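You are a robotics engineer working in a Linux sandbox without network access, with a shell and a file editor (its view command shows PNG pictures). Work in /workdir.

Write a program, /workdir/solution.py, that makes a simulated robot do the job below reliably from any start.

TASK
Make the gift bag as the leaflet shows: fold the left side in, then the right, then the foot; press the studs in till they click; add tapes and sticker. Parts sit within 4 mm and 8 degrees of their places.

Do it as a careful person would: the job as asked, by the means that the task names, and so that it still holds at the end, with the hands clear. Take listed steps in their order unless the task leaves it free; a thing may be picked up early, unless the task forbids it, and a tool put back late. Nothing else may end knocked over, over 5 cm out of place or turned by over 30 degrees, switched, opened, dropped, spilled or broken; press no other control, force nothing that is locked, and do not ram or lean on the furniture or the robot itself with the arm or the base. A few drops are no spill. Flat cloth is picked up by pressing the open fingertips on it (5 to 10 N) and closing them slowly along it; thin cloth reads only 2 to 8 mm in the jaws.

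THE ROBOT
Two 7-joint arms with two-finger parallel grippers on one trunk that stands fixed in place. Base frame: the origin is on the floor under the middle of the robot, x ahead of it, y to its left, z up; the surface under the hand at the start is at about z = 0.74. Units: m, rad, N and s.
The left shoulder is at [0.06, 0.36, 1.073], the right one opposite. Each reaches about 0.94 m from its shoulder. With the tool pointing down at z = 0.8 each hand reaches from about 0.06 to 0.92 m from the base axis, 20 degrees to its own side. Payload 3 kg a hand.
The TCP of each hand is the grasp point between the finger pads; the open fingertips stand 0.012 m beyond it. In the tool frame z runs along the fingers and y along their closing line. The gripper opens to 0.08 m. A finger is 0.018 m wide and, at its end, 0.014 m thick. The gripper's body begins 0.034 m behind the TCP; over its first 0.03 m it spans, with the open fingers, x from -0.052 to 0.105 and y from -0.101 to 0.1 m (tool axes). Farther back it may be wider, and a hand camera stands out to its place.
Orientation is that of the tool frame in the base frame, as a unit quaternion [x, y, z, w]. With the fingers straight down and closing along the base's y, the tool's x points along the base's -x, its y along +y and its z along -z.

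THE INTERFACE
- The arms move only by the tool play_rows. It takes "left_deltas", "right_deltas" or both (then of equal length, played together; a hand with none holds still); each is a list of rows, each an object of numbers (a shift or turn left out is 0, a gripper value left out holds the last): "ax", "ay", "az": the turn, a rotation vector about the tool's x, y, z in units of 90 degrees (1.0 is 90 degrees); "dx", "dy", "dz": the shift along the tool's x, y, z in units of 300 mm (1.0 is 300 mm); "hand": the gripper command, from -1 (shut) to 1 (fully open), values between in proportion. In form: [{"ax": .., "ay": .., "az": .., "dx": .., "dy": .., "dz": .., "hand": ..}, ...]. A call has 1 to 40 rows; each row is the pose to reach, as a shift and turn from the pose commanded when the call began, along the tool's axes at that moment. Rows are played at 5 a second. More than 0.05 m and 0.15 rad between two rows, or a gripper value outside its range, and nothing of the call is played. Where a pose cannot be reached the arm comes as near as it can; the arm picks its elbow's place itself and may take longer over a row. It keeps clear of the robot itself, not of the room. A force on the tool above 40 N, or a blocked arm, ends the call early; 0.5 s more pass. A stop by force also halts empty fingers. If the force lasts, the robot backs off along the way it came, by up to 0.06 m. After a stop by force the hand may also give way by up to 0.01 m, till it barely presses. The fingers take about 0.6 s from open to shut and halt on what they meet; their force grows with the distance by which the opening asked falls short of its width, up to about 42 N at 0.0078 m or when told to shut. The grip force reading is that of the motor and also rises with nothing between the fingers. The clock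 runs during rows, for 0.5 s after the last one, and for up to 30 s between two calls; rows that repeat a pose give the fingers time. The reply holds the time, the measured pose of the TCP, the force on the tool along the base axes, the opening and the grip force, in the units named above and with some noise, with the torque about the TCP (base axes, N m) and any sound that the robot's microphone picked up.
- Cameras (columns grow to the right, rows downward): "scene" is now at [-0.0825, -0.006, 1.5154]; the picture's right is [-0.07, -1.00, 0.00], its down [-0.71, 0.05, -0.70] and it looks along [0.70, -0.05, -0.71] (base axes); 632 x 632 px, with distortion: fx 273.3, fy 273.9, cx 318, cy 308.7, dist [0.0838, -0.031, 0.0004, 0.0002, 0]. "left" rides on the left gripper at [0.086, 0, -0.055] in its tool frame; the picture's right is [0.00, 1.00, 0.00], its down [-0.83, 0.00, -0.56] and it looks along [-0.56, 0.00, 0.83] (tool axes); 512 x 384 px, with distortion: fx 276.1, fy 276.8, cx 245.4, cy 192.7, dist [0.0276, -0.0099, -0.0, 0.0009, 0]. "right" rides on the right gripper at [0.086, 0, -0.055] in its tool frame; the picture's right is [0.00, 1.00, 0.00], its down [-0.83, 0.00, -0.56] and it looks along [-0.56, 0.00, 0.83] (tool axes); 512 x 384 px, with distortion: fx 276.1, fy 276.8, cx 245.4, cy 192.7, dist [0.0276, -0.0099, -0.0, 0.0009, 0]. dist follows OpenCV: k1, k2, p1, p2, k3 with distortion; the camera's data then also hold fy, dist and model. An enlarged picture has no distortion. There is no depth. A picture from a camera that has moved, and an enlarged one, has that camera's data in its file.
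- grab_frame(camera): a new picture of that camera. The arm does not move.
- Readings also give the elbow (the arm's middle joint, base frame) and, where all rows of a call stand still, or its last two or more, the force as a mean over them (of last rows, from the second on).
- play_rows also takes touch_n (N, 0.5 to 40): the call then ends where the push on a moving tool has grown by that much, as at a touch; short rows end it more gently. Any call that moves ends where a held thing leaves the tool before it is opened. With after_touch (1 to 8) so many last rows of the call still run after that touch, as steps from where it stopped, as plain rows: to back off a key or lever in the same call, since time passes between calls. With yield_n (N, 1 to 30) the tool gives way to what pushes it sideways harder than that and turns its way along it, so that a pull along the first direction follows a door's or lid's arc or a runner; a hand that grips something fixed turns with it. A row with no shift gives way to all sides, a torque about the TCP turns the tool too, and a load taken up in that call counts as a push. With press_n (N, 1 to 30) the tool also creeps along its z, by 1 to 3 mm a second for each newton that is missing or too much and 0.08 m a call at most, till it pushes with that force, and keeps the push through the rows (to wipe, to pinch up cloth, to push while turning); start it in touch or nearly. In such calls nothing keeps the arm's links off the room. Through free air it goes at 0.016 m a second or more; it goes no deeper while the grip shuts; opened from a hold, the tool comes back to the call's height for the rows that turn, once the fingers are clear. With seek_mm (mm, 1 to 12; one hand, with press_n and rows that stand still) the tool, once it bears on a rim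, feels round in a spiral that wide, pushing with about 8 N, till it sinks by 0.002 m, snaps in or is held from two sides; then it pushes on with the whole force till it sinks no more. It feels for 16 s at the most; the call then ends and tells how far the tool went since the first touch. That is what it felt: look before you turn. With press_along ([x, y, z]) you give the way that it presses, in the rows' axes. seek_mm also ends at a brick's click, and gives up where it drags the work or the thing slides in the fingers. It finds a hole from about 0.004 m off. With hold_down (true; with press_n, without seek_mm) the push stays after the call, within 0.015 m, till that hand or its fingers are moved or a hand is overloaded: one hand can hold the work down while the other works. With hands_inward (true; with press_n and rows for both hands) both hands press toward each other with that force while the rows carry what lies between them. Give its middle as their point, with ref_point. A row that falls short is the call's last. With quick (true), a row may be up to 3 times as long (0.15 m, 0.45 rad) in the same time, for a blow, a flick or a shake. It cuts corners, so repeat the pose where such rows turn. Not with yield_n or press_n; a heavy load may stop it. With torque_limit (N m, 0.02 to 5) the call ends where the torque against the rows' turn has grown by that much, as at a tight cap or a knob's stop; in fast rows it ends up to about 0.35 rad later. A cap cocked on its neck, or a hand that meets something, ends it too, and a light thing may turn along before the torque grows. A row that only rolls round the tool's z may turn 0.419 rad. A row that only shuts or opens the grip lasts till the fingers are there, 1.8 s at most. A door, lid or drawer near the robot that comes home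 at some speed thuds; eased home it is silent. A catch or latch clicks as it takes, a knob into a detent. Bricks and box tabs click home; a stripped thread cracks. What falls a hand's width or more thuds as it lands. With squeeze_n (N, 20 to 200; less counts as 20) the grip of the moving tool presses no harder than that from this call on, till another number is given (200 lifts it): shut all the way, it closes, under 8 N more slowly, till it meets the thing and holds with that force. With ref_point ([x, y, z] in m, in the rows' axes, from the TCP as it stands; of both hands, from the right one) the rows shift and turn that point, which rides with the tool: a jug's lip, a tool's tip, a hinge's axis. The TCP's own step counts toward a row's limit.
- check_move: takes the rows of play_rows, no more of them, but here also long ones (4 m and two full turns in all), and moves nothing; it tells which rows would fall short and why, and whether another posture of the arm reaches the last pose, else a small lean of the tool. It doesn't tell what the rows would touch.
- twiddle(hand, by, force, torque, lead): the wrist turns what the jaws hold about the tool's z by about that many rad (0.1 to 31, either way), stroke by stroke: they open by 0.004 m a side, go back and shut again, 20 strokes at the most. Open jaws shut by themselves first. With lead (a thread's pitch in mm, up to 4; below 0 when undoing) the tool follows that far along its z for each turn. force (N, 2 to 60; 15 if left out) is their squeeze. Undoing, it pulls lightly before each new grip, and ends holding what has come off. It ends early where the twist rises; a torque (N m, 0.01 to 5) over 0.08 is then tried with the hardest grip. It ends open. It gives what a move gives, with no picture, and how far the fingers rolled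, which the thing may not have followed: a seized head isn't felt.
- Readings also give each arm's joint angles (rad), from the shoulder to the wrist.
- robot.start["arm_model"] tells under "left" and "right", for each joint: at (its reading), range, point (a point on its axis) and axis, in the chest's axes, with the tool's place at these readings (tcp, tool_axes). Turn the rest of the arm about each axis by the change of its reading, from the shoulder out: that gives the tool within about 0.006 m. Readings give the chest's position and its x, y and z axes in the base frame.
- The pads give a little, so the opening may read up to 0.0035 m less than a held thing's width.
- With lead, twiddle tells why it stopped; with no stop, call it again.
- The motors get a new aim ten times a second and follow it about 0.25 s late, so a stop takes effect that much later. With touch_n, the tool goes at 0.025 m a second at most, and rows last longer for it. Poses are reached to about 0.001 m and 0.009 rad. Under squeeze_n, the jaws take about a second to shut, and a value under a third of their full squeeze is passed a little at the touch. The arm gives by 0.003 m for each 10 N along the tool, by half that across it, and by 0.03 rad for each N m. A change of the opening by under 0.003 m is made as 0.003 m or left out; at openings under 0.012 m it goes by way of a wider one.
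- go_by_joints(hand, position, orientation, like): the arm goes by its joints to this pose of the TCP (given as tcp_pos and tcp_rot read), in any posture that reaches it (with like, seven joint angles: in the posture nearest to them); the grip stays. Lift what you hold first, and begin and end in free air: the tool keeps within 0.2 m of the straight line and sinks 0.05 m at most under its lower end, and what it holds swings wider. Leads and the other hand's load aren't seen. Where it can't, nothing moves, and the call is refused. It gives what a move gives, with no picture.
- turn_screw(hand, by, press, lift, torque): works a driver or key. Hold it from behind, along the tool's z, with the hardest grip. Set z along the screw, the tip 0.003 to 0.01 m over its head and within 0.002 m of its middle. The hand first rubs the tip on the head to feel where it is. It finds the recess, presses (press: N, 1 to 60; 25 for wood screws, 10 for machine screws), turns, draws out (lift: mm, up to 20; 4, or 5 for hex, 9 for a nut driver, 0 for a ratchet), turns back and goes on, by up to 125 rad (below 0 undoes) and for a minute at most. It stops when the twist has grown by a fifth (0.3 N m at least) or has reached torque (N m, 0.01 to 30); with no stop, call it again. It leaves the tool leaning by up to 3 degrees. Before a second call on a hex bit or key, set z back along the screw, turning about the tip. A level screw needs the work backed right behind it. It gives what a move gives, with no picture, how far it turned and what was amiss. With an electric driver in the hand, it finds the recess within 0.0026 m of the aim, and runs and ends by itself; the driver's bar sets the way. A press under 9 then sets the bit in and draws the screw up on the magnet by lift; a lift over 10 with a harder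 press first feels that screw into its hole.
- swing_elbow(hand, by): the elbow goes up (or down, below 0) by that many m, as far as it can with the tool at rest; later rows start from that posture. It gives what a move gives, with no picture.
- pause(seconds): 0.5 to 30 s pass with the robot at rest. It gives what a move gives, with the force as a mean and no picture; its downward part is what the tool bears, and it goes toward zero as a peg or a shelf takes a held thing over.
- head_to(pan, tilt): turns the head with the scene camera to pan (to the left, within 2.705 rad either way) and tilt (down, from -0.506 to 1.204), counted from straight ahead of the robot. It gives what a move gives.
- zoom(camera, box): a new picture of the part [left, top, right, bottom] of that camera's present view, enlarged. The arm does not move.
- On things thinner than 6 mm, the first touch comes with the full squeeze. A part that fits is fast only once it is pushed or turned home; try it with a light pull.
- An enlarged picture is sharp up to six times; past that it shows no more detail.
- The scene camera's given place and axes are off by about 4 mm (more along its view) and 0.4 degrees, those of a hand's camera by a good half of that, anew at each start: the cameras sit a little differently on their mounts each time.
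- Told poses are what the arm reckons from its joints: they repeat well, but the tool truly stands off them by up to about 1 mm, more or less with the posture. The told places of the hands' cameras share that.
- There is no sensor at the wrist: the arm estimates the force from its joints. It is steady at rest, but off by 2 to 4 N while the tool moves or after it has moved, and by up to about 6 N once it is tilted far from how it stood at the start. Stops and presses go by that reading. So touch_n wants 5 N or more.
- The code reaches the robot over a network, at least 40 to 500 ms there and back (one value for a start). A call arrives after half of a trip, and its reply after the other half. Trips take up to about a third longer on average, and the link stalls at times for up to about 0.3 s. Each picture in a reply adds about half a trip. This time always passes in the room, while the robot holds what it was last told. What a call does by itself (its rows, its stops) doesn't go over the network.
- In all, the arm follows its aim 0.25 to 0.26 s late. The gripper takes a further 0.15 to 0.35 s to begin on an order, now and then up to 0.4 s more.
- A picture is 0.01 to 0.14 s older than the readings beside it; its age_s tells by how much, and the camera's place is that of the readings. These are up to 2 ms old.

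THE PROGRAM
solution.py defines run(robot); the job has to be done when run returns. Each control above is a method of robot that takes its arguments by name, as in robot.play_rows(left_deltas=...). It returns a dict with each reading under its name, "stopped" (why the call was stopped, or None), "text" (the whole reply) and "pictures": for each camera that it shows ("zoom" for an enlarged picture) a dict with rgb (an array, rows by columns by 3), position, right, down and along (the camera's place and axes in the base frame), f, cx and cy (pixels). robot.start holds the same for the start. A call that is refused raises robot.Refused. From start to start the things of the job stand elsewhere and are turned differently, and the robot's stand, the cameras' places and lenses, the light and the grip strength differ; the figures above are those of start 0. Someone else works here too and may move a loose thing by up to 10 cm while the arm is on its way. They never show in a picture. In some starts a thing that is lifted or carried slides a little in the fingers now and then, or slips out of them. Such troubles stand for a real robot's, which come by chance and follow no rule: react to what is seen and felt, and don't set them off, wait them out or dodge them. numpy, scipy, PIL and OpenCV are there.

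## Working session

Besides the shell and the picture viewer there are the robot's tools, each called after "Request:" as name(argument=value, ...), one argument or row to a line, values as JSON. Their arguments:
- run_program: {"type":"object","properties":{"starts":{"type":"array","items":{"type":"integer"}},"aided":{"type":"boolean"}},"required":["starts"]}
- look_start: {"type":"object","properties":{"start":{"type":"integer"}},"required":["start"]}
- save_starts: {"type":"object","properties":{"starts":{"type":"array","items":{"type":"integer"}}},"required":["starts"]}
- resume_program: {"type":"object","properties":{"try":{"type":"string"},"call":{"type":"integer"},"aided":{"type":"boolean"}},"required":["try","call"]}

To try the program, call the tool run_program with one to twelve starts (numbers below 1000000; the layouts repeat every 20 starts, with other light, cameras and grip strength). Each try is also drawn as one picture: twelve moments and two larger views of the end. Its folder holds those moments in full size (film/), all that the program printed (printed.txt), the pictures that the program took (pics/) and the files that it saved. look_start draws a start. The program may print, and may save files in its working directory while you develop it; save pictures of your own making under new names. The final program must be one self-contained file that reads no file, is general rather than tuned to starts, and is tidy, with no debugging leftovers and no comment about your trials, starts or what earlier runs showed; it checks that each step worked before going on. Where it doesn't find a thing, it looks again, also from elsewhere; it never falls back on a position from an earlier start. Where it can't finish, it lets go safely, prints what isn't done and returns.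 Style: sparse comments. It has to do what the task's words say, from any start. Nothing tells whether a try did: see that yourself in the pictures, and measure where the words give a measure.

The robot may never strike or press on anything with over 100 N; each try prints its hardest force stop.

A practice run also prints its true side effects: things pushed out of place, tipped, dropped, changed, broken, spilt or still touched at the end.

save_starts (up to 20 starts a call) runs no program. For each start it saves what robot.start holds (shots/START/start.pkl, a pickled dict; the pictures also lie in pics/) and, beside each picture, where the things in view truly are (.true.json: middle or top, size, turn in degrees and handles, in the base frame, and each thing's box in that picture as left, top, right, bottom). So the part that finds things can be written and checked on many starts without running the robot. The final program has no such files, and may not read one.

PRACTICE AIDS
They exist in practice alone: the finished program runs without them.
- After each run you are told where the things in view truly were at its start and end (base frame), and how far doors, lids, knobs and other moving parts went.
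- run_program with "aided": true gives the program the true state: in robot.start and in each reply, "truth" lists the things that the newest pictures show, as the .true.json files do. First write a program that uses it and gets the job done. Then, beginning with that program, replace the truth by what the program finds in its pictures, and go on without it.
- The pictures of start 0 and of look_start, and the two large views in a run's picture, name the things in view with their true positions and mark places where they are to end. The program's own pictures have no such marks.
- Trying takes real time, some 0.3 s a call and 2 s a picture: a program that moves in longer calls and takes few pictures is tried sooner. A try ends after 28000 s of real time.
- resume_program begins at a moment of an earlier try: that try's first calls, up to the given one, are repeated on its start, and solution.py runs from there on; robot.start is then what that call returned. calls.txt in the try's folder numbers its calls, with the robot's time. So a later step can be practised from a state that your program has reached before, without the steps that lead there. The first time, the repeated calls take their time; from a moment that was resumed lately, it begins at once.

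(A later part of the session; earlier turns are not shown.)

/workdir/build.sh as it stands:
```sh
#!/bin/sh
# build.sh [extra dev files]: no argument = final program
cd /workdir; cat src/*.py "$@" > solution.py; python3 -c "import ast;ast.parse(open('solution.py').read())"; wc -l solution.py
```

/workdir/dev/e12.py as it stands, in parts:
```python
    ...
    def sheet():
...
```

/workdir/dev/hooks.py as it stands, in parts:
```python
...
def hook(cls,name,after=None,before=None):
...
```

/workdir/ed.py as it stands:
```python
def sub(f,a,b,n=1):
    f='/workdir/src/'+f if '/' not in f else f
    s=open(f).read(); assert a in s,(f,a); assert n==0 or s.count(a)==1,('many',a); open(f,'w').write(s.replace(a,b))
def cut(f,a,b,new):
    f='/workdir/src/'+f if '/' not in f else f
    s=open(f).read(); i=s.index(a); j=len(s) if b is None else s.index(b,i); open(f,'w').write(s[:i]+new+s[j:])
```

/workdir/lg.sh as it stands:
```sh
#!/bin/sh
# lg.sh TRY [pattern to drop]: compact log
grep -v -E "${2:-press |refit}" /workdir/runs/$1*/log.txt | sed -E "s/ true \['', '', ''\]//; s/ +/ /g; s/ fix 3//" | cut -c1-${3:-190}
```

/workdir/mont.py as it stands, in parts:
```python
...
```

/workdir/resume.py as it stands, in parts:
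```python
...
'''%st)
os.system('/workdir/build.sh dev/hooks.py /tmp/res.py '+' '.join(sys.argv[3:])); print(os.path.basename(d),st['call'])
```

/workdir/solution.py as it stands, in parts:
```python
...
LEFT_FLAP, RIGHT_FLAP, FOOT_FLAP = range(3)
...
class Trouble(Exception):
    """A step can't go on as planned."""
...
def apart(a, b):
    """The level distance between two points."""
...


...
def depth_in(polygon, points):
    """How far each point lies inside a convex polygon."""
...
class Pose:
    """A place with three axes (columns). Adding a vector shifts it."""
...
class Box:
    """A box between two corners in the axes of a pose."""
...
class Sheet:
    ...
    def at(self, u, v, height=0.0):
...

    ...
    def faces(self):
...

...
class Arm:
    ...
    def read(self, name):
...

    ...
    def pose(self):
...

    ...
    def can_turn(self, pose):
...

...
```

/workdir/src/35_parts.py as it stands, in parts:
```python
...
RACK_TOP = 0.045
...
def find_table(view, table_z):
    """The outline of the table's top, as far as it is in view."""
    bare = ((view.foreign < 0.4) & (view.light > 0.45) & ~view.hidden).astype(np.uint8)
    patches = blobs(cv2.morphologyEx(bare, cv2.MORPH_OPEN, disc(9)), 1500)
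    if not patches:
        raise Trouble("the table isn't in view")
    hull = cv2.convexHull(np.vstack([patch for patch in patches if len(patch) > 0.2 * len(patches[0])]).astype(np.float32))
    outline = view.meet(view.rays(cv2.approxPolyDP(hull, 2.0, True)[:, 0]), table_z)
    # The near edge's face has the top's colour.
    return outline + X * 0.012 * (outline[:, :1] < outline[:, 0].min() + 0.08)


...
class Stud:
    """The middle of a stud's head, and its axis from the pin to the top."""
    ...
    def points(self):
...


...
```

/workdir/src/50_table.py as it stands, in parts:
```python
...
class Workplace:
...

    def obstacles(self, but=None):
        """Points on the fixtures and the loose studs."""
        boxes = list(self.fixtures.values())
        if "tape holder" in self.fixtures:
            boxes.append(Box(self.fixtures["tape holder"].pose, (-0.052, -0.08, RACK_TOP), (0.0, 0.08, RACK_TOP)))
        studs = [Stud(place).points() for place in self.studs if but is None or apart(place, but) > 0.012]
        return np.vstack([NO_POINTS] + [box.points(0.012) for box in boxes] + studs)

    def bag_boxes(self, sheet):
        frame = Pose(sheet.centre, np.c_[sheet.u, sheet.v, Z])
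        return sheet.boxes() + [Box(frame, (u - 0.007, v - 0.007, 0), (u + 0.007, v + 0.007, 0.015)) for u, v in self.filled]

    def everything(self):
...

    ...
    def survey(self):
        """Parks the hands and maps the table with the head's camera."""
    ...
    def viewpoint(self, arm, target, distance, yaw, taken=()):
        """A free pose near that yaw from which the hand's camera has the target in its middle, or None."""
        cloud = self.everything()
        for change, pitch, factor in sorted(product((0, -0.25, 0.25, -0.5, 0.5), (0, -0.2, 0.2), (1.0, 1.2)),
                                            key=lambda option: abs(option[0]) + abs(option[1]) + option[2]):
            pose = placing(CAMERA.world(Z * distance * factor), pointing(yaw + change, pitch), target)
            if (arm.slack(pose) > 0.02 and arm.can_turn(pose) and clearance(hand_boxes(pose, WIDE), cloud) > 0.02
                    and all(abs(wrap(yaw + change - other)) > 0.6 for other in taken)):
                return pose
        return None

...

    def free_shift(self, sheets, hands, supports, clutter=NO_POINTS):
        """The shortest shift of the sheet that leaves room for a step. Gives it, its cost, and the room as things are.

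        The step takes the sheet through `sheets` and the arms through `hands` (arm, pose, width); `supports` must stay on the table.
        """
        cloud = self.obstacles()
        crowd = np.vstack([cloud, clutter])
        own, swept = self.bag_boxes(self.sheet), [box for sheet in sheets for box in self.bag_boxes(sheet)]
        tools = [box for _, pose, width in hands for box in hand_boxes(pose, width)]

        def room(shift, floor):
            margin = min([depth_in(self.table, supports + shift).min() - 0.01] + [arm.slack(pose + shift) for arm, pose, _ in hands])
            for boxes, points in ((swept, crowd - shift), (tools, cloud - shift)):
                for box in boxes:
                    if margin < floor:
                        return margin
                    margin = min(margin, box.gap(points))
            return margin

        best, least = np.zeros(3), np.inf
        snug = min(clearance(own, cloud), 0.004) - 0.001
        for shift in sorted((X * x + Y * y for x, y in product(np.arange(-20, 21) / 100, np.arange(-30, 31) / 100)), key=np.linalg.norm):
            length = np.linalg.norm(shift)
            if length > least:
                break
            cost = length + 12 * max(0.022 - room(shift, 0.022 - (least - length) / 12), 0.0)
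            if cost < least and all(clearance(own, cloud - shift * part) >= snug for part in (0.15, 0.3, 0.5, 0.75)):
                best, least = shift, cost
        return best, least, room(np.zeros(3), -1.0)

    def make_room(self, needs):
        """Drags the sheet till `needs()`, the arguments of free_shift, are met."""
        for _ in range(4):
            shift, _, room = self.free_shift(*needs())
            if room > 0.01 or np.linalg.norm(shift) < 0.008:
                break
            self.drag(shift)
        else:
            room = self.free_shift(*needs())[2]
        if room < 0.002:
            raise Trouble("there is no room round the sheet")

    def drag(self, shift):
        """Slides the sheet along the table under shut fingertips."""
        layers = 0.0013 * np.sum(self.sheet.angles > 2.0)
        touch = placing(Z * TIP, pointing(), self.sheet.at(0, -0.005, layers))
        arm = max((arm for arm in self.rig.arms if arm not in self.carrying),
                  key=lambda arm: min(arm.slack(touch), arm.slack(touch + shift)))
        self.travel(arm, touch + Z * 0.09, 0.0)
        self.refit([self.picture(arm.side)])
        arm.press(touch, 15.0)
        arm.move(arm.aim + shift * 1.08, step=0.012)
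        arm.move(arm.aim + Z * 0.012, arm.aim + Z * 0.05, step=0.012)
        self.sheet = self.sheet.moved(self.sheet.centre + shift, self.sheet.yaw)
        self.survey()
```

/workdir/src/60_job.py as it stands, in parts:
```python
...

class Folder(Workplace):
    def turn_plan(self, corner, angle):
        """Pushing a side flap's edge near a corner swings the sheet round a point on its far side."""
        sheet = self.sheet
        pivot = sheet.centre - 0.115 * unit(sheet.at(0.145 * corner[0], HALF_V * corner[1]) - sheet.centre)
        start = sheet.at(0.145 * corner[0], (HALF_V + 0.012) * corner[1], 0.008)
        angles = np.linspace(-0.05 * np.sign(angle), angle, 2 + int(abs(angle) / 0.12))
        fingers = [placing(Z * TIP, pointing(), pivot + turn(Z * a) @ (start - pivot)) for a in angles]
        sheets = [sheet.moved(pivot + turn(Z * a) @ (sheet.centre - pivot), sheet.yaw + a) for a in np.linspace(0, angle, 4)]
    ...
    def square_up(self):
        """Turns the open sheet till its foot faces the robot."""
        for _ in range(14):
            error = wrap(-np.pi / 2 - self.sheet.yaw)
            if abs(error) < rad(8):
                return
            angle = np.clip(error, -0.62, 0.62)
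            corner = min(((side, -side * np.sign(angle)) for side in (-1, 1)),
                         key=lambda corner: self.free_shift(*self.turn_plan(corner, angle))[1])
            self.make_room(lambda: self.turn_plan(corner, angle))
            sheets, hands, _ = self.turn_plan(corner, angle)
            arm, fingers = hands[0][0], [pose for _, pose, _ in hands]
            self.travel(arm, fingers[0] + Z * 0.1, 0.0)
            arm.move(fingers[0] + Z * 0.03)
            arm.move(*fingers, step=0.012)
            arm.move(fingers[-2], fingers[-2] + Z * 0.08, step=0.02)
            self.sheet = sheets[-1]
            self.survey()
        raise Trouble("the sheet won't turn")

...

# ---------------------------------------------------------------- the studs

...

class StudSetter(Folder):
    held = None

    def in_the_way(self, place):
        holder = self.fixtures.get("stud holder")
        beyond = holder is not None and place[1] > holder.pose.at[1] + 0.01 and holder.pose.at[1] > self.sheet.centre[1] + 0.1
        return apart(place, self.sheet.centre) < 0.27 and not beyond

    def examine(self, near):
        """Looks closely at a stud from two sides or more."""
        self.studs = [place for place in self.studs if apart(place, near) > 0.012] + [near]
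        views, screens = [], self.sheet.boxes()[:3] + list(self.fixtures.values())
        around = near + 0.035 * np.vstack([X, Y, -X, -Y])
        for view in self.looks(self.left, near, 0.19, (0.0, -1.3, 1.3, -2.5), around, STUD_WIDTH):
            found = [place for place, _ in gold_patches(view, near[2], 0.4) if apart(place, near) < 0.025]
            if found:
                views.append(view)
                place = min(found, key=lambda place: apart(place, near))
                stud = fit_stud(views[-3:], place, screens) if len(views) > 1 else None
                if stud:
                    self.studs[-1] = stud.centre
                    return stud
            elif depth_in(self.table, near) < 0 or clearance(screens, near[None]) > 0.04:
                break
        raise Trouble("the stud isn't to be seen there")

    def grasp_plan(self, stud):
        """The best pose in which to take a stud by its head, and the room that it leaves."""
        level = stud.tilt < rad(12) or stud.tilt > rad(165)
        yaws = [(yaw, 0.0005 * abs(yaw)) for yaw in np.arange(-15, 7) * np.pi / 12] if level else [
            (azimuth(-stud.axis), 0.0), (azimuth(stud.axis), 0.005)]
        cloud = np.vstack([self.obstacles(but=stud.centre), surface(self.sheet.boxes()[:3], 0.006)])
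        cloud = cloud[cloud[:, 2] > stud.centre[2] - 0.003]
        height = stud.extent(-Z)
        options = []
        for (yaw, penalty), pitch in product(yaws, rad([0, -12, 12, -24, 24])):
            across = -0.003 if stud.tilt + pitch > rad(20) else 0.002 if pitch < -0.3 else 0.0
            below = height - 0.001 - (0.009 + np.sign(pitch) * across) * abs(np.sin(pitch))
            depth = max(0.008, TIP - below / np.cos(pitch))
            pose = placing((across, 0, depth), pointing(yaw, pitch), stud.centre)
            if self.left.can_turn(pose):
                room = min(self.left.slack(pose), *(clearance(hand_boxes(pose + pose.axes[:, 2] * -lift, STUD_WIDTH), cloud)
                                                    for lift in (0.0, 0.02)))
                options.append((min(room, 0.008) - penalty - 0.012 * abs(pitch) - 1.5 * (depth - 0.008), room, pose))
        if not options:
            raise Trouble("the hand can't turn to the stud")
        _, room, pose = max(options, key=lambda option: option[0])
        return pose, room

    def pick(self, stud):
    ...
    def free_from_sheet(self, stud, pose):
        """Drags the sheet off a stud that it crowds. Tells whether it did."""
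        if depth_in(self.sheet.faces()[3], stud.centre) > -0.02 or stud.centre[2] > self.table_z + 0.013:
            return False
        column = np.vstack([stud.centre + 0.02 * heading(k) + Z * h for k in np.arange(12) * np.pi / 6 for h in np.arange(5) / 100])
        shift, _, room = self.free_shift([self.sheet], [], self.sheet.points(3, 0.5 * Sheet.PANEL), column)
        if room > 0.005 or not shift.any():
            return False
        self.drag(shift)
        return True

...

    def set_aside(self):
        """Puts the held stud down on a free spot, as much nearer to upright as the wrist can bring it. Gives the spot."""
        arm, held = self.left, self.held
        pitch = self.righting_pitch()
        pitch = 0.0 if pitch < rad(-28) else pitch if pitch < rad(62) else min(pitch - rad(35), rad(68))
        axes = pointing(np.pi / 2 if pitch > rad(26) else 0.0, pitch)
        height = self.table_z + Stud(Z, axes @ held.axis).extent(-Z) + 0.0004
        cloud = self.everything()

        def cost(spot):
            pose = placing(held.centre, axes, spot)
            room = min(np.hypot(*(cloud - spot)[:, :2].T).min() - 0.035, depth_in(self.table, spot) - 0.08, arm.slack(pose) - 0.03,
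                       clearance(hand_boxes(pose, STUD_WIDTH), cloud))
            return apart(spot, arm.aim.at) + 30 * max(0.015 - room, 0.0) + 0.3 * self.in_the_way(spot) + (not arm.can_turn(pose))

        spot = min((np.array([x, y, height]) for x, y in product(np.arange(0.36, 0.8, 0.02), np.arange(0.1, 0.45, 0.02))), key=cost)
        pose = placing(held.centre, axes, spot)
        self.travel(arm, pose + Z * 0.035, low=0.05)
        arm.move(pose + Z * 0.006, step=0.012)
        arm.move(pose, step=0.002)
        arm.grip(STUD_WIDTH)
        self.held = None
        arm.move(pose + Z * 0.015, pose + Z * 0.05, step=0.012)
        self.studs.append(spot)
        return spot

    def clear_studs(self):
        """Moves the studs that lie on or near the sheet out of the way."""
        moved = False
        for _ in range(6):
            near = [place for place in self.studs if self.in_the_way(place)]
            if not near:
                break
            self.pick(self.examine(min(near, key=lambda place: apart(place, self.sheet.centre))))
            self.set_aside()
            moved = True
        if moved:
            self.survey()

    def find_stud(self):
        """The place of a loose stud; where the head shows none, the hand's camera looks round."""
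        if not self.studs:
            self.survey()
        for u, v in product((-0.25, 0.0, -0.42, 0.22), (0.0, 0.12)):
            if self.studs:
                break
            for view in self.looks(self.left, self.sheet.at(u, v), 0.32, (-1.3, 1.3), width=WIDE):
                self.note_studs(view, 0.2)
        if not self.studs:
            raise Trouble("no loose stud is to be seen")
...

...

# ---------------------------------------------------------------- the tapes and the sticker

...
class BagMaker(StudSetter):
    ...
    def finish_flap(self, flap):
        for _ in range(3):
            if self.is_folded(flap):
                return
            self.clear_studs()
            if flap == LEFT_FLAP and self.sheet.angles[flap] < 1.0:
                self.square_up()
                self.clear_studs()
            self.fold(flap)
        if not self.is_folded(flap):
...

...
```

Request:
resume_program(
  try="031_start41",
  call=127,
  aided=true,
)

```text
start 41: the program ran to its end; ended at 251 s after 7 calls; force stops 0; side effects: none; picture: runs/036_start41/film.png
truly, at the start (base frame, m): printed sheet middle [0.478, -0.086, 0.74], turned -92.0 degrees; white tape strip middle [0.453, -0.358, 0.785], turned -90.0 degrees; white tape strip middle [0.513, -0.358, 0.785], turned -90.0 degrees; purple sticker middle [0.578, -0.355, 0.786], turned -90.0 degrees; gold press stud middle [0.465, -0.026, 0.748], turned 18.0 degrees; printed sheet right flap middle [0.475, -0.21, 0.756], turned to 19.7 degrees (shut 180.0, open 0.0); tape strip holder middle [0.518, -0.378, 0.762], turned -90.0 degrees; printed sheet foot flap middle [0.35, -0.082, 0.751], turned to 32.0 degrees (shut 180.0, open 0.0); leaflet middle [0.723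, -0.072, 0.873], turned -90.0 degrees; printed sheet left flap middle [0.484, 0.037, 0.756], turned to 19.7 degrees (shut 180.0, open 0.0); stud holder middle [0.468, 0.19, 0.748], turned -90.0 degrees
truly, at the end (base frame, m): printed sheet middle [0.479, -0.021, 0.74], turned -92.0 degrees; white tape strip middle [0.453, -0.358, 0.785], turned -90.0 degrees; white tape strip middle [0.513, -0.358, 0.785], turned -90.0 degrees; purple sticker middle [0.578, -0.355, 0.786], turned -90.0 degrees; gold press stud middle [0.54, 0.138, 0.729], turned -26.0 degrees; gold press stud middle [0.399, 0.261, 0.747], turned -162.0 degrees; stud holder middle [0.468, 0.19, 0.748], turned -90.0 degrees; printed sheet left flap middle [0.482, 0.013, 0.746], turned to 175.1 degrees (shut 180.0, open 0.0); printed sheet right flap middle [0.48, -0.055, 0.748], turned to 173.8 degrees (shut 180.0, open 0.0); leaflet middle [0.723, -0.072, 0.873], turned -90.0 degrees; printed sheet foot flap middle [0.351, -0.017, 0.751], turned to 32.0 degrees (shut 180.0, open 0.0); tape strip holder middle [0.518, -0.378, 0.762], turned -90.0 degrees
truly, parts that move: printed sheet right flap turns from 180 (shut) to 0 (open) degrees: 19.7 at the start, 19.7 to 173.8 on the way, 173.8 at the end; printed sheet foot flap turns from 180 (shut) to 0 (open) degrees: 32 at the start, 32 to 32 on the way, 32 at the end; printed sheet left flap turns from 180 (shut) to 0 (open) degrees: 19.7 at the start, 19.7 to 175.1 on the way, 175.1 at the end
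[([0.538, 0.147, 0.749], 162)] 0.202, -0.613, -0.459, 2.522, -0.281, 1.196, -0.073]
right_elbow: [-0.052, -0.42, 1.3739]
left joints allow a turn about the tool's z of: [4.538, -2.443]
chest position: [-0.0001, -0.0, 1.0731]
chest axes: [[1.0, 0.0, 0.0001], [0.0, 1.0, 0.0001], [-0.0001, -0.0001, 1.0]]
head pan, tilt: [0.0, 0.902]
0 left [([0.546, 0.142, 0.742], 0)]
0 scene [([0.546, 0.142, 0.727], 1)]
0 right [([0.545, 0.141, 0.729], 1)]
[100, 200, 330, 430] [([0.46, 0.259, 0.747], 0), ([0.544, 0.141, 0.728], 1), ([0.399, 0.261, 0.747], 0)]
[300, 200, 530, 430] [([0.543, 0.14, 0.729], 1)]
[150, 380, 400, 630] [([0.542, 0.139, 0.729], 1)]
[0, 330, 250, 580] [([0.541, 0.139, 0.727], 1), ([0.399, 0.261, 0.747], 0)]
```

```bash
cd /workdir; python3 mont.py /tmp/a.png 3 500 $(ls runs/036_start41/pics/*_left.png | tail -1) $(ls runs/036_start41/pics/*_zoom.png | tail -4) $(ls runs/036_start41/pics/*_right.png | tail -1)
```

```text
(no output)
```

View /tmp/a.png

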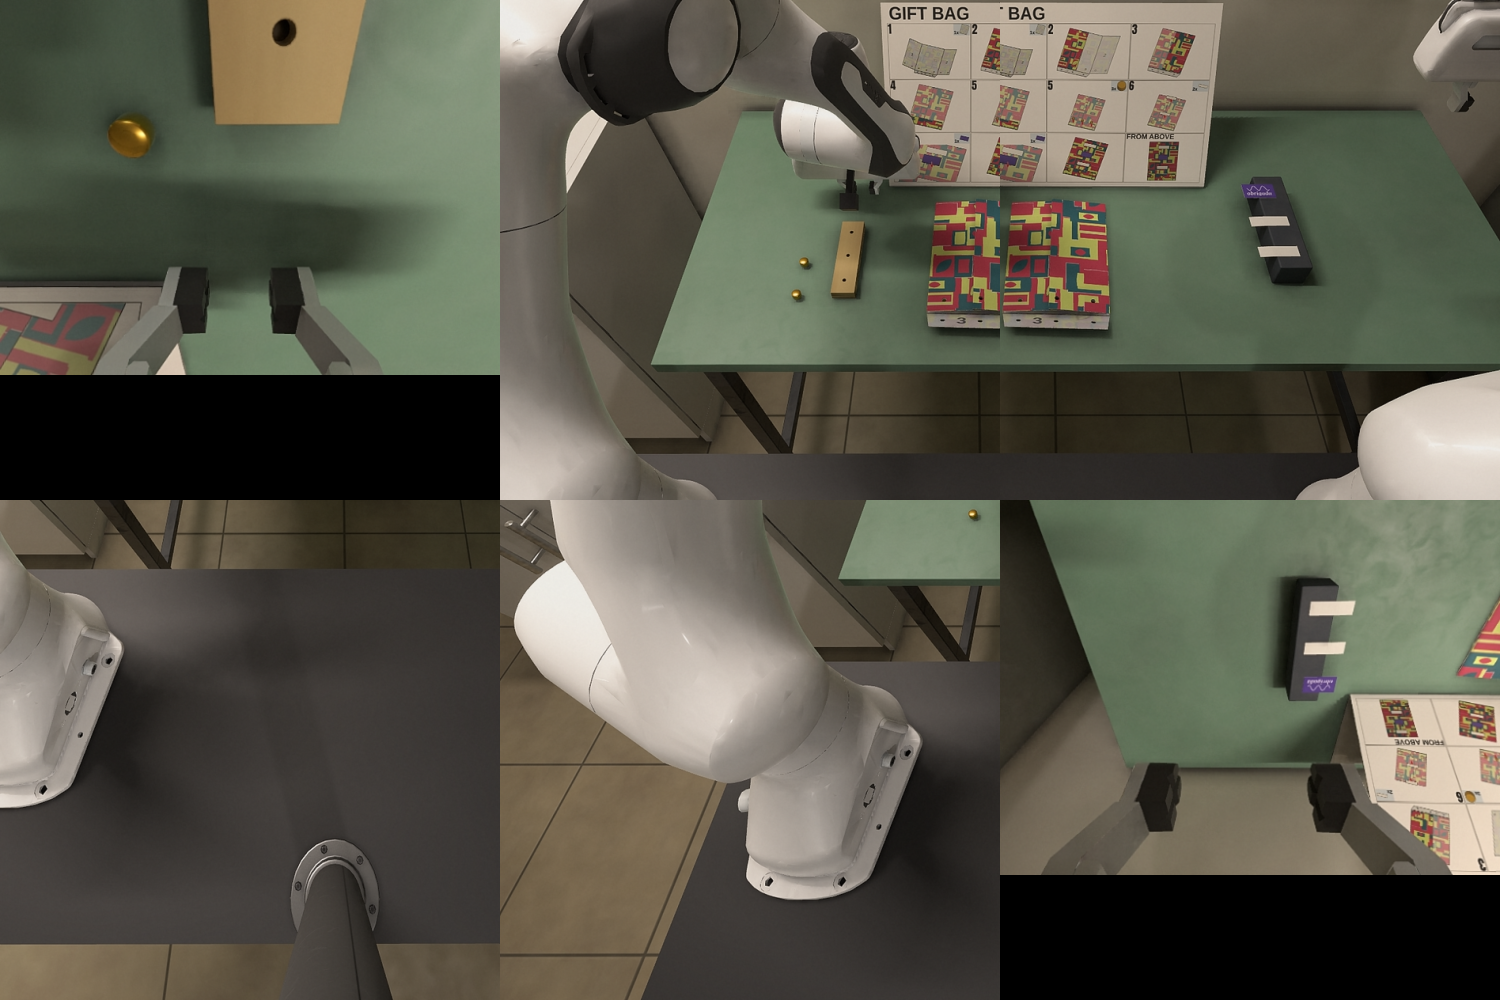

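```bash
cd /workdir
cat > /tmp/e.py <<'E'
from ed import *
s=open('src/60_job.py').read()
i=s.index('# ---------------------------------------------------------------- the studs'); j=s.index('# ---------------------------------------------------------------- the tapes')
k=s.index('    def find_stud(self)')
fold,handle,setter,tapes=s[:i],s[i:k],s[k:j],s[j:]
open('src/55_loose.py','w').write('\n\n'+handle.replace('the studs','loose studs').replace('class StudSetter(Folder)','class Tidier(Workplace)').rstrip()+'\n')
open('src/60_fold.py','w').write(fold.replace('class Folder(Workplace)','class Folder(Tidier)').rstrip()+'\n')
open('src/70_studs.py','w').write('\n\n# ---------------------------------------------------------------- setting the studs\n\nclass StudSetter(Folder):\n'+setter.rstrip()+'\n')
open('src/80_tapes.py','w').write('\n\n'+tapes)
import os; os.remove('src/60_job.py')

cut('50_table.py','    def obstacles','    def bag_boxes','''    def fixed(self):
        """Points on the fixtures, on the strips' free ends and on the wall behind the table."""
        boxes = list(self.fixtures.values())
        if "tape holder" in self.fixtures:
            boxes.append(Box(self.fixtures["tape holder"].pose, (-0.052, -0.08, RACK_TOP), (0.0, 0.08, RACK_TOP)))
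        back = self.table[:, 0].max() + 0.01
        wall = Box(Pose(Z * self.table_z, np.eye(3)), (back, -0.7, 0.0), (back, 0.7, 0.45))
        return np.vstack([box.points(0.012) for box in boxes] + [wall.points(0.04)])

    def obstacles(self, but=None):
        studs = [Stud(place).points() for place in self.studs if but is None or apart(place, but) > 0.012]
        return np.vstack([self.fixed()] + studs)

''')
sub('50_table.py','def free_shift(self, sheets,','def free_shift(self, cloud, sheets,')
sub('50_table.py','''        cloud = self.obstacles()
        crowd =''','''        crowd =''')
cut('50_table.py','    def make_room','    def drag','')
cut('55_loose.py','    def in_the_way','    def examine','')
sub('55_loose.py','self.free_shift([self.sheet]','self.free_shift(self.obstacles(), [self.sheet]')
sub('55_loose.py','''        cloud = self.everything()

        def cost(spot):''','''        cloud, holder = self.everything(), self.fixtures.get("stud holder")
        remote = max(self.sheet.centre[1] + 0.3, holder.pose.at[1] + 0.07 if holder else 0.0)

        def cost(spot):''')
sub('55_loose.py','''            return apart(spot, arm.aim.at) + 30 * max(0.015 - room, 0.0) + 0.3 * self.in_the_way(spot) + (not arm.can_turn(pose))''',
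'''            return apart(spot, arm.aim.at) + 30 * max(0.015 - room, 0.0) + 3 * max(remote - spot[1], 0.0) + (not arm.can_turn(pose))''')
cut('55_loose.py','    def clear_studs',None,'''    def make_room(self, needs):
        """Clears studs away and drags the sheet till `needs()`, the last arguments of free_shift, are met."""
        for _ in range(10):
            crowding = [place for place in self.studs if max(depth_in(face, place) for face in self.sheet.faces()) > -0.02]
            crowding.sort(key=lambda place: apart(place, self.sheet.centre))
            if not crowding:
                shift, cost, room = self.free_shift(self.obstacles(), *needs())
                if room > 0.01:
                    return
                if self.studs and cost > self.free_shift(self.fixed(), *needs())[1] + 0.08:
                    crowding = sorted(self.studs, key=lambda place: -self.free_shift(
                        np.vstack([self.fixed(), Stud(place).points()]), *needs())[1])
                elif np.linalg.norm(shift) > 0.008:
                    self.drag(shift)
                elif room > 0.002:
                    return
                else:
                    break
            if crowding:
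                self.pick(self.examine(crowding[0]))
                self.set_aside()
                self.survey()
        raise Trouble("there is no room round the sheet")
''')
sub('60_fold.py','self.free_shift(*self.turn_plan','self.free_shift(self.fixed(), *self.turn_plan')
sub('80_tapes.py','''            self.clear_studs()
            if flap == LEFT_FLAP and self.sheet.angles[flap] < 1.0:
                self.square_up()
                self.clear_studs()
''','''            if flap == LEFT_FLAP and self.sheet.angles[flap] < 1.0:
                self.square_up()
''')
sub('35_parts.py','''    if not patches:
        raise Trouble("the table isn't in view")''','''    if not patches:
        raise Trouble("the table isn't in view")''')
s=open('dev/hooks.py').read()
for n in('examine','grasp_plan','pick','set_aside'): s=s.replace("hook(StudSetter,'%s'"%n,"hook(Tidier,'%s'"%n)
open('dev/hooks.py','w').write(s)
E
./py.sh /tmp/e.py; ./build.sh dev/hooks.py; python3 -m pyflakes solution.py 2>/dev/null | head
```

```text
1571 solution.py
```

Request:
run_program(
  starts=[40,42,43,45,46],
  aided=true,
)

```text
start 40: the program ran to its end; ended at 337 s after 193 calls; force stops 0; side effects: none; picture: runs/037_start40/film.png
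truly, at the start (base frame, m): printed sheet middle [0.708, 0.084, 0.74], turned -99.0 degrees; white tape strip middle [0.639, -0.302, 0.785], turned -66.0 degrees; white tape strip middle [0.694, -0.278, 0.785], turned -66.0 degrees; purple sticker middle [0.753, -0.25, 0.786], turned -66.0 degrees; gold press stud middle [0.689, 0.266, 0.747], turned 38.0 degrees; gold press stud middle [0.815, 0.303, 0.747], turned 67.0 degrees; gold press stud middle [0.645, 0.16, 0.748], turned -151.0 degrees; tape strip holder middle [0.707, -0.294, 0.762], turned -66.0 degrees; printed sheet right flap middle [0.69, -0.039, 0.756], turned to 19.7 degrees (shut 180.0, open 0.0); stud holder middle [0.718, 0.34, 0.748], turned -90.0 degrees; printed sheet foot flap middle [0.581, 0.104, 0.751], turned to 32.0 degrees (shut 180.0, open 0.0); printed sheet left flap middle [0.728, 0.206, 0.756], turned to 19.7 degrees (shut 180.0, open 0.0)
truly, at the end (base frame, m): printed sheet middle [0.724, 0.068, 0.74], turned -91.0 degrees; white tape strip middle [0.639, -0.302, 0.785], turned -66.0 degrees; white tape strip middle [0.694, -0.278, 0.785], turned -66.0 degrees; purple sticker middle [0.753, -0.25, 0.786], turned -66.0 degrees; gold press stud middle [0.689, 0.266, 0.747], turned 38.0 degrees; gold press stud middle [0.815, 0.303, 0.747], turned 67.0 degrees; gold press stud middle [0.639, 0.42, 0.747], turned -151.0 degrees; bagged purple dress middle [0.304, -0.764, 0.845], turned 90.0 degrees
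truly, parts that move: printed sheet right flap turns from 180 (shut) to 0 (open) degrees: 19.7 at the start, 19.1 to 180.3 on the way, 173.3 at the end; printed sheet foot flap turns from 180 (shut) to 0 (open) degrees: 32 at the start, 32 to 32 on the way, 32 at the end; printed sheet left flap turns from 180 (shut) to 0 (open) degrees: 19.7 at the start, 19.5 to 180.3 on the way, 174.7 at the end
folding the left side: the hand finds nothing to press on
folding the left side: the hand finds nothing to press on
folding the left side: the hand finds nothing to press on
folding the right side: the hand finds nothing to press on
folding the foot: the hand finds nothing to press on
folding the foot: the hand finds nothing to press on
folding the foot: the hand finds nothing to press on
folding the foot: the hand finds nothing to press on
folding the foot: the hand finds nothing to press on
Not done: folding the foot; setting stud 1; setting stud 2; setting stud 3; taking the first tape; laying the first tape; smoothing the first tape; taking the second tape; laying the second tape; smoothing the second tape; taking the sticker; laying the sticker; smoothing the sticker

start 42: the program ran to its end; ended at 184 s after 84 calls; force stops 0; side effects: none; picture: runs/037_start42/film.png
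truly, at the start (base frame, m): printed sheet middle [0.427, -0.11, 0.74], turned -109.0 degrees; white tape strip middle [0.34, -0.448, 0.785], turned -74.0 degrees; white tape strip middle [0.398, -0.432, 0.785], turned -74.0 degrees; purple sticker middle [0.46, -0.412, 0.786], turned -74.0 degrees; gold press stud middle [0.49, 0.142, 0.747], turned -99.0 degrees; gold press stud middle [0.439, -0.093, 0.748], turned 32.0 degrees; gold press stud middle [0.521, -0.063, 0.748], turned -70.0 degrees; printed sheet left flap middle [0.468, 0.007, 0.756], turned to 19.5 degrees (shut 180.0, open 0.0); stud holder middle [0.418, 0.19, 0.748], turned -90.0 degrees; leaflet middle [0.685, -0.098, 0.873], turned -92.0 degrees; printed sheet foot flap middle [0.306, -0.068, 0.751], turned to 32.0 degrees (shut 180.0, open 0.0); tape strip holder middle [0.408, -0.45, 0.762], turned -74.0 degrees; printed sheet right flap middle [0.388, -0.227, 0.756], turned to 19.5 degrees (shut 180.0, open 0.0)
truly, at the end (base frame, m): printed sheet middle [0.427, -0.11, 0.74], turned -109.0 degrees; white tape strip middle [0.34, -0.448, 0.785], turned -74.0 degrees; white tape strip middle [0.398, -0.432, 0.785], turned -74.0 degrees; purple sticker middle [0.46, -0.412, 0.786], turned -74.0 degrees; gold press stud middle [0.49, 0.142, 0.747], turned -99.0 degrees; gold press stud middle [0.439, 0.26, 0.747], turned 32.0 degrees; gold press stud middle [0.518, 0.261, 0.747], turned -115.0 degrees; tape strip holder middle [0.408, -0.45, 0.762], turned -74.0 degrees; printed sheet right flap middle [0.388, -0.227, 0.756], turned to 19.5 degrees (shut 180.0, open 0.0); box lid middle [0.58, 0.82, 0.897], turned -90.0 degrees
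truly, parts that move: printed sheet left flap turns from 180 (shut) to 0 (open) degrees: 19.5 at the start, 19.5 to 19.5 on the way, 19.5 at the end; printed sheet foot flap turns from 180 (shut) to 0 (open) degrees: 32 at the start, 32 to 32 on the way, 32 at the end; printed sheet right flap turns from 180 (shut) to 0 (open) degrees: 19.5 at the start, 19.5 to 19.5 on the way, 19.5 at the end
folding the left side: a hand doesn't get to its place
folding the left side: a hand doesn't get to its place
folding the left side: a hand doesn't get to its place
folding the left side: a hand doesn't get to its place
folding the left side: a hand doesn't get to its place
Not done: folding the left side; folding the right side; folding the foot; setting stud 1; setting stud 2; setting stud 3; taking the first tape; laying the first tape; smoothing the first tape; taking the second tape; laying the second tape; smoothing the second tape; taking the sticker; laying the sticker; smoothing the sticker

start 43: the program ran to its end; ended at 191 s after 92 calls; force stops 0; side effects: none; picture: runs/037_start43/film.png
truly, at the start (base frame, m): printed sheet middle [0.49, 0.015, 0.74], turned -109.0 degrees; white tape strip middle [0.368, -0.167, 0.785], turned -102.0 degrees; white tape strip middle [0.426, -0.18, 0.785], turned -102.0 degrees; purple sticker middle [0.49, -0.191, 0.786], turned -102.0 degrees; gold press stud middle [0.36, 0.357, 0.747], turned 167.0 degrees; leaflet middle [0.736, 0.011, 0.873], turned -90.0 degrees; stud holder middle [0.468, 0.29, 0.748], turned -90.0 degrees; printed sheet right flap middle [0.45, -0.102, 0.756], turned to 19.7 degrees (shut 180.0, open 0.0); tape strip holder middle [0.427, -0.2, 0.762], turned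 -102.0 degrees; printed sheet left flap middle [0.532, 0.131, 0.756], turned to 19.7 degrees (shut 180.0, open 0.0); printed sheet foot flap middle [0.369, 0.058, 0.751], turned to 32.0 degrees (shut 180.0, open 0.0)
truly, at the end (base frame, m): printed sheet middle [0.414, 0.087, 0.74], turned -90.0 degrees; white tape strip middle [0.368, -0.167, 0.785], turned -102.0 degrees; white tape strip middle [0.426, -0.18, 0.785], turned -102.0 degrees; purple sticker middle [0.49, -0.191, 0.786], turned -102.0 degrees; gold press stud middle [0.315, 0.262, 0.747], turned 33.0 degrees; gold press stud middle [0.36, 0.357, 0.747], turned 167.0 degrees; gold press stud middle [0.419, 0.36, 0.747], turned 81.0 degrees; stud holder middle [0.468, 0.29, 0.748], turned -90.0 degrees; printed sheet left flap middle [0.415, 0.211, 0.755], turned to 18.5 degrees (shut 180.0, open 0.0); tape strip holder middle [0.427, -0.2, 0.762], turned -102.0 degrees
truly, parts that move: printed sheet right flap turns from 180 (shut) to 0 (open) degrees: 19.7 at the start, 19.1 to 19.7 on the way, 19.1 at the end; printed sheet left flap turns from 180 (shut) to 0 (open) degrees: 19.7 at the start, 18.5 to 19.7 on the way, 18.5 at the end; printed sheet foot flap turns from 180 (shut) to 0 (open) degrees: 32 at the start, 32 to 32 on the way, 32 at the end
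folding the left side: a hand doesn't get to its place
folding the left side: a hand doesn't get to its place
folding the left side: a hand doesn't get to its place
folding the left side: a hand doesn't get to its place
folding the left side: a hand doesn't get to its place
Not done: folding the left side; folding the right side; folding the foot; setting stud 1; setting stud 2; setting stud 3; taking the first tape; laying the first tape; smoothing the first tape; taking the second tape; laying the second tape; smoothing the second tape; taking the sticker; laying the sticker; smoothing the sticker

start 45: the program ran to its end; ended at 448 s after 246 calls; force stops 1, the hardest at 40 N; side effects: none; picture: runs/037_start45/film.png
truly, at the start (base frame, m): printed sheet middle [0.414, 0.028, 0.74], turned -110.0 degrees; white tape strip middle [0.368, -0.285, 0.785], turned -121.0 degrees; white tape strip middle [0.42, -0.316, 0.785], turned -121.0 degrees; purple sticker middle [0.477, -0.348, 0.786], turned -121.0 degrees; gold press stud middle [0.486, 0.223, 0.747], turned -7.0 degrees; gold press stud middle [0.314, 0.187, 0.747], turned -20.0 degrees; gold press stud middle [0.348, 0.225, 0.747], turned 177.0 degrees; leaflet middle [0.681, 0.124, 0.873], turned -92.0 degrees; stud holder middle [0.418, 0.29, 0.748], turned -90.0 degrees; printed sheet left flap middle [0.458, 0.143, 0.756], turned to 19.7 degrees (shut 180.0, open 0.0); printed sheet right flap middle [0.373, -0.089, 0.756], turned to 19.7 degrees (shut 180.0, open 0.0); tape strip holder middle [0.414, -0.336, 0.762], turned -121.0 degrees; printed sheet foot flap middle [0.294, 0.072, 0.751], turned to 32.0 degrees (shut 180.0, open 0.0)
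truly, at the end (base frame, m): printed sheet middle [0.44, -0.041, 0.74], turned -92.0 degrees; white tape strip middle [0.405, -0.041, 0.744], turned -91.0 degrees; white tape strip middle [0.522, -0.043, 0.744], turned -92.0 degrees; purple sticker middle [0.464, -0.044, 0.744], turned -92.0 degrees; gold press stud middle [0.349, -0.093, 0.749], turned -8.0 degrees; gold press stud middle [0.351, -0.038, 0.749], turned -22.0 degrees; gold press stud middle [0.352, 0.017, 0.749], turned 176.0 degrees; tape strip holder middle [0.414, -0.336, 0.762], turned -121.0 degrees; stud holder middle [0.418, 0.29, 0.748], turned -90.0 degrees
truly, parts that move: printed sheet left flap turns from 180 (shut) to 0 (open) degrees: 19.7 at the start, 19.7 to 180.3 on the way, 179.6 at the end; printed sheet right flap turns from 180 (shut) to 0 (open) degrees: 19.7 at the start, 19 to 180.3 on the way, 179.7 at the end; printed sheet foot flap turns from 180 (shut) to 0 (open) degrees: 32 at the start, 32 to 180.3 on the way, 179.6 at the end
folding the left side: the move stopped (stopped in row 5 (left hand): the force on the tool passed its limit at 40 N (the readings are from after the stop); the commanded pose is now the measured one)
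The gift bag is made.

start 46: the program ran to its end; ended at 412 s after 255 calls; force stops 1, the hardest at 40 N; side effects: none; picture: runs/037_start46/film.png
truly, at the start (base frame, m): printed sheet middle [0.457, -0.036, 0.74], turned -64.0 degrees; white tape strip middle [0.488, -0.333, 0.785], turned -124.0 degrees; white tape strip middle [0.538, -0.367, 0.785], turned -124.0 degrees; purple sticker middle [0.592, -0.402, 0.786], turned -124.0 degrees; gold press stud middle [0.417, 0.187, 0.747], turned -106.0 degrees; gold press stud middle [0.593, 0.283, 0.747], turned -99.0 degrees; gold press stud middle [0.425, -0.043, 0.748], turned -37.0 degrees; leaflet middle [0.73, -0.039, 0.873], turned -89.0 degrees; printed sheet right flap middle [0.512, -0.147, 0.756], turned to 19.7 degrees (shut 180.0, open 0.0); tape strip holder middle [0.531, -0.386, 0.762], turned -124.0 degrees; stud holder middle [0.468, 0.24, 0.748], turned -90.0 degrees; printed sheet left flap middle [0.404, 0.075, 0.756], turned to 19.7 degrees (shut 180.0, open 0.0); printed sheet foot flap middle [0.342, -0.092, 0.751], turned to 32.0 degrees (shut 180.0, open 0.0)
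truly, at the end (base frame, m): printed sheet middle [0.495, -0.03, 0.74], turned -89.0 degrees; white tape strip middle [0.459, -0.035, 0.744], turned -89.0 degrees; white tape strip middle [0.494, -0.433, 0.74], turned -173.0 degrees; purple sticker middle [0.592, -0.403, 0.786], turned -124.0 degrees; gold press stud middle [0.404, 0.023, 0.749], turned -15.0 degrees; gold press stud middle [0.407, -0.087, 0.749], turned -97.0 degrees; gold press stud middle [0.406, -0.032, 0.749], turned -36.0 degrees; tape strip holder middle [0.53, -0.387, 0.762], turned -124.0 degrees; stud holder middle [0.468, 0.24, 0.748], turned -90.0 degrees
truly, parts that move: printed sheet right flap turns from 180 (shut) to 0 (open) degrees: 19.7 at the start, 19.4 to 180.3 on the way, 179.7 at the end; printed sheet left flap turns from 180 (shut) to 0 (open) degrees: 19.7 at the start, 18.3 to 180.3 on the way, 179.6 at the end; printed sheet foot flap turns from 180 (shut) to 0 (open) degrees: 32 at the start, 32 to 180.3 on the way, 179.6 at the end
taking the first tape: the move stopped (stopped in row 1 (right hand): the force on the tool passed its limit at 40 N (the readings are from after the stop); the commanded pose is now the measured one)
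taking the second tape: no second tape is on the holder
taking the second tape: no second tape is on the holder
taking the second tape: no second tape is on the holder
taking the second tape: no second tape is on the holder
taking the second tape: no second tape is on the holder
Not done: the first tape lies 5 mm and 1 degrees off; taking the second tape; laying the second tape; smoothing the second tape; taking the sticker; laying the sticker; smoothing the sticker
```

```bash
cd /workdir; echo == 40; ./lg.sh 037_start40 "refit|free_shift \[0. 0. 0" 150| head -48; echo == 42; ./lg.sh 037_start42 "refit" 150 | sed -n 4,28p; echo == 43; ./lg.sh 037_start43 "refit|survey" 150 | sed -n 3,40p
```

```text
== 40
 0 0 >attempt finding the sheet
 5 5 survey S(0.710 0.092 -99) err [1.9 7.8 0. ] -0.2 ang [21. 15. 30.] studs [[647, 167], [819, 311]]
 19 31 calibrate S(0.707 0.084 -99) err [-1. -0.1 -0.5] -0.0 ang [20. 20. 32.] true ['19.7', '19.7', '32.0'] mounts {'left': [-0.54, 1.25, -0.0, 2.68,
 19 31 >attempt folding the left side
 22 37 survey S(0.707 0.084 -99) err [-1.4 -0.5 -0.5] -0.1 ang [20. 20. 32.] studs [[645, 159], [813, 302]]
 22 37 free_shift [-50. 0. 0.] cost 0.050 room -0.021
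 26 47 examine at [644.5 160.2 750.2] tilt 3 az 152 misfit 0.50 [6, 19] err [-0.4 0.1 0.2] true tilt 0 others [(0, 0.5), (180, 0.5), (170, 0.5)]
 26 47 grasp_plan yaw 0 pitch 0 room 0.009
 32 56 pick w 0.0126
 37 65 set_aside [640. 420. 748.9] pitch 3
 40 68 survey S(0.707 0.084 -99) err [-1.4 -0.4 -0.5] -0.1 ang [20. 20. 32.] studs [[639, 419], [813, 302]]
 47 84 survey S(0.719 0.074 -91) err [-0.4 -0.4 -0.5] -0.2 ang [20. 19. 32.] studs [[639, 419], [688, 265], [813, 302]]
 47 84 >fold 0
 47 84 free_shift [ 0. -80. 0.] cost 0.080 room 0.014
 55 98 >recover 
 59 104 survey S(0.719 0.074 -91) err [-0.8 -0.1 -0.5] -0.2 ang [20. 19. 32.] studs [[639, 419], [688, 265], [813, 302]]
 61 104 survey S(0.719 0.074 -91) err [-0.8 -0. -0.5] -0.2 ang [20. 20. 32.] studs [[638, 419], [688, 265], [814, 302]]
 61 104 >fold 0
 61 104 free_shift [ 0. -80. 0.] cost 0.080 room 0.013
 69 120 >recover 
 73 126 survey S(0.720 0.074 -91) err [-0.4 -0.4 -0.6] -0.2 ang [20. 20. 32.] studs [[638, 419], [688, 265], [814, 302]]
 75 126 survey S(0.720 0.074 -91) err [-0.4 -0.5 -0.6] -0.2 ang [20. 20. 32.] studs [[638, 419], [688, 265], [813, 302]]
 75 126 >fold 0
 75 126 free_shift [ 0. -80. 0.] cost 0.080 room 0.013
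 82 140 press right want 14 load 13.8 depth 6.8 sunk -0.1
 90 154 >recover 
 95 161 survey S(0.721 0.074 -91) err [-0.4 0.2 -0.6] -0.2 ang [176. 19. 32.] studs [[639, 419], [688, 265], [813, 302]]
 97 161 survey S(0.720 0.074 -91) err [-0.7 -0. -0.6] -0.2 ang [173. 19. 32.] studs [[639, 419], [688, 265], [814, 302]]
 97 161 >attempt folding the right side
 99 161 survey S(0.720 0.074 -91) err [-0.6 -0. -0.6] -0.2 ang [173. 19. 32.] studs [[638, 419], [688, 265], [813, 302]]
 99 161 >fold 1
 106 179 press left want 14 load 15.0 depth 5.2 sunk -0.7
 114 194 >recover 
 119 203 survey S(0.724 0.073 -91) err [ 1.8 -0.1 -0.5] -0.0 ang [176. 174. 30.] studs [[639, 419], [688, 265], [813, 302]]
 121 203 survey S(0.724 0.073 -91) err [ 2.1 -0.2 -0.5] -0.0 ang [176. 175. 29.] studs [[639, 419], [688, 265], [813, 302]]
 121 203 >attempt folding the foot
 123 203 survey S(0.724 0.073 -91) err [ 1.9 -0.3 -0.5] -0.0 ang [176. 175. 29.] studs [[639, 419], [688, 265], [813, 302]]
 123 203 >fold 2
 131 223 >recover 
 135 232 survey S(0.724 0.071 -91) err [ 0.9 0.2 -0.5] -0.1 ang [176. 174. 30.] studs [[639, 419], [688, 265], [813, 302]]
 137 232 survey S(0.724 0.071 -91) err [ 1.1 0.2 -0.5] -0.1 ang [176. 174. 29.] studs [[639, 419], [688, 265], [813, 302]]
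 137 232 >fold 2
 145 249 >recover 
 150 258 survey S(0.724 0.071 -91) err [ 0.6 -0.3 -0.4] -0.1 ang [176. 174. 30.] studs [[639, 419], [688, 265], [813, 302]]
 152 258 survey S(0.724 0.071 -91) err [ 0.6 -0.4 -0.4] -0.0 ang [176. 174. 30.] studs [[639, 419], [688, 265], [813, 302]]
 152 258 >fold 2
 160 276 >recover 
 164 284 survey S(0.724 0.070 -91) err [ 0.9 -0.2 -0.4] -0.0 ang [176. 174. 30.] studs [[639, 419], [688, 265], [813, 302]]
== 42
 18 34 >attempt folding the left side
 20 38 survey S(0.426 -0.110 -109) err [-0.9 -0. -0.1] 0.1 ang [20. 20. 33.] true ['', '19.5', ''] studs [[521, -65], [490, 140], [439, -95]]
 20 38 free_shift [-40. 0. 0.] cost 0.040 room -0.003
 20 38 free_shift [0. 0. 0.] cost 0.000 room 0.025
 24 48 examine at [438.9 -93. 750.1] tilt 4 az 144 misfit 0.58 [9, 15] err [-0. -0.1 0.1] true tilt 0 others [(180, 0.5), (0, 0.6), (180, 0.6)]
 24 48 grasp_plan yaw 0 pitch 0 room 0.031
 30 58 pick w 0.0123
 35 68 set_aside [440. 260. 749.3] pitch 3
 37 71 survey S(0.426 -0.110 -109) err [-0.9 -0. -0.1] 0.1 ang [21. 20. 33.] true ['', '19.5', ''] studs [[439, 258], [521, -65], [490, 140]]
 41 80 examine at [520.8 -63.3 750.6] tilt 6 az -177 misfit 0.54 [8, 16] err [ 0. -0.3 0.6] true tilt 0 others [(180, 0.5), (10, 0.5), (0, 0.6)]
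 41 80 grasp_plan yaw 45 pitch 0 room 0.006
 47 92 pick w 0.0126
 52 101 set_aside [520. 260. 749.3] pitch 5
 54 104 survey S(0.426 -0.110 -109) err [-0.9 0.1 -0.1] 0.1 ang [21. 20. 33.] true ['', '19.5', ''] studs [[439, 259], [490, 140], [518, 259]]
 54 104 free_shift [0. 0. 0.] cost 0.000 room 0.025
 ! 55 ['right hand out of reach, approached as far as the arm can: row 10 (row 10: joint 2, 4 at its end (1 is at the shoulder); short by 0.031 m and 
 ! 56 ['right hand out of reach, approached as far as the arm can: row 2 (row 2: joint 2, 4 at its end (1 is at the shoulder); short by 0.012 m and 0.
 56 112 >recover 
 59 119 survey S(0.426 -0.110 -109) err [-0.7 -0. -0.1] 0.1 ang [21. 20. 33.] true ['', '19.5', ''] studs [[439, 259], [490, 140], [518, 259]]
 60 119 survey S(0.426 -0.110 -109) err [-0.9 -0. -0.1] 0.1 ang [21. 20. 33.] true ['', '19.5', ''] studs [[439, 258], [490, 140], [518, 259]]
 60 119 free_shift [-40. 0. 0.] cost 0.040 room -0.003
 60 119 free_shift [0. 0. 0.] cost 0.000 room 0.024
 60 119 free_shift [0. 0. 0.] cost 0.000 room 0.024
 ! 61 ['right hand out of reach, approached as far as the arm can: row 10 (row 10: joint 2, 4 at its end (1 is at the shoulder); short by 0.031 m and 
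 ! 62 ['right hand out of reach, approached as far as the arm can: row 2 (row 2: joint 2, 4 at its end (1 is at the shoulder); short by 0.012 m and 0.
== 43
 18 33 >attempt folding the left side
 20 39 free_shift [-50. 40. 0.] cost 0.064 room -0.010
 20 39 free_shift [-120. 70. 0.] cost 0.139 room -0.008
 20 39 free_shift [-30. -10. -0.] cost 0.268 room -0.010
 20 39 free_shift [-50. 40. 0.] cost 0.064 room -0.010
 20 39 free_shift [-50. 40. 0.] cost 0.064 room -0.010
 20 39 free_shift [-30. -10. -0.] cost 0.268 room -0.010
 20 39 free_shift [-50. 40. 0.] cost 0.108 room -0.010
 24 51 examine at [327.1 164.9 749.8] tilt 3 az 142 misfit 0.50 [5, 8] err [ 0.2 -0.2 0.8] true tilt 0 others [(0, 0.5), (180, 0.5), (170, 0.5)]
 24 51 grasp_plan yaw 0 pitch 0 room 0.029
 30 60 pick w 0.0125
 35 69 set_aside [420. 360. 749.3] pitch 2
 37 72 free_shift [-50. 40. 0.] cost 0.106 room -0.010
 37 72 free_shift [-50. 40. 0.] cost 0.064 room -0.010
 37 72 >drag [-50. 40. 0.]
 42 84 press left want 15 load 13.6 depth 4.9 sunk -0.2
 46 91 free_shift [ 0. -10. 0.] cost 0.050 room 0.018
 53 106 >fold 0
 ! 54 ['left hand out of reach, approached as far as the arm can: row 9 (row 9: joint 2, 4 at its end (1 is at the shoulder); short by 0.034 m and 0.0
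 ! 55 ['left hand out of reach, approached as far as the arm can: row 2 (row 2: joint 4 at its end (1 is at the shoulder); short by 0.024 m and 0.0 ra
 55 115 >recover 
 62 122 >fold 0
 ! 63 ["left hand out of reach, approached as far as the arm can: row 9 (row 9: the arm would meet the robot's body; short by 0.046 m and 0.0 rad)"] N
 ! 64 ['left hand out of reach, approached as far as the arm can: row 2 (row 2: joint 2, 4 at its end (1 is at the shoulder); short by 0.012 m and 0.0
 64 132 >recover 
 70 139 >fold 0
 ! 71 ["left hand out of reach, approached as far as the arm can: row 9 (row 9: the arm would meet the robot's body; short by 0.046 m and 0.0 rad)"] N
 ! 72 ['left hand out of reach, approached as far as the arm can: row 2 (row 2: joint 2, 4 at its end (1 is at the shoulder); short by 0.012 m and 0.0
 72 149 >recover 
 78 156 >fold 0
 ! 79 ['left hand out of reach, approached as far as the arm can: row 9 (row 9: joint 2, 4 at its end (1 is at the shoulder); short by 0.036 m and 0.0
 ! 80 ['left hand out of reach, approached as far as the arm can: row 2 (row 2: joint 2, 4 at its end (1 is at the shoulder); short by 0.025 m and 0.0
 80 166 >recover 
 86 173 >fold 0
 ! 87 ['left hand out of reach, approached as far as the arm can: row 9 (row 9: joint 4 at its end (1 is at the shoulder); short by 0.036 m and 0.0 ra
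 ! 88 ['left hand out of reach, approached as far as the arm can: row 2 (row 2: joint 4 at its end (1 is at the shoulder); short by 0.025 m and 0.0 ra
 88 183 >recover 
 92 189 >attempt parking
```

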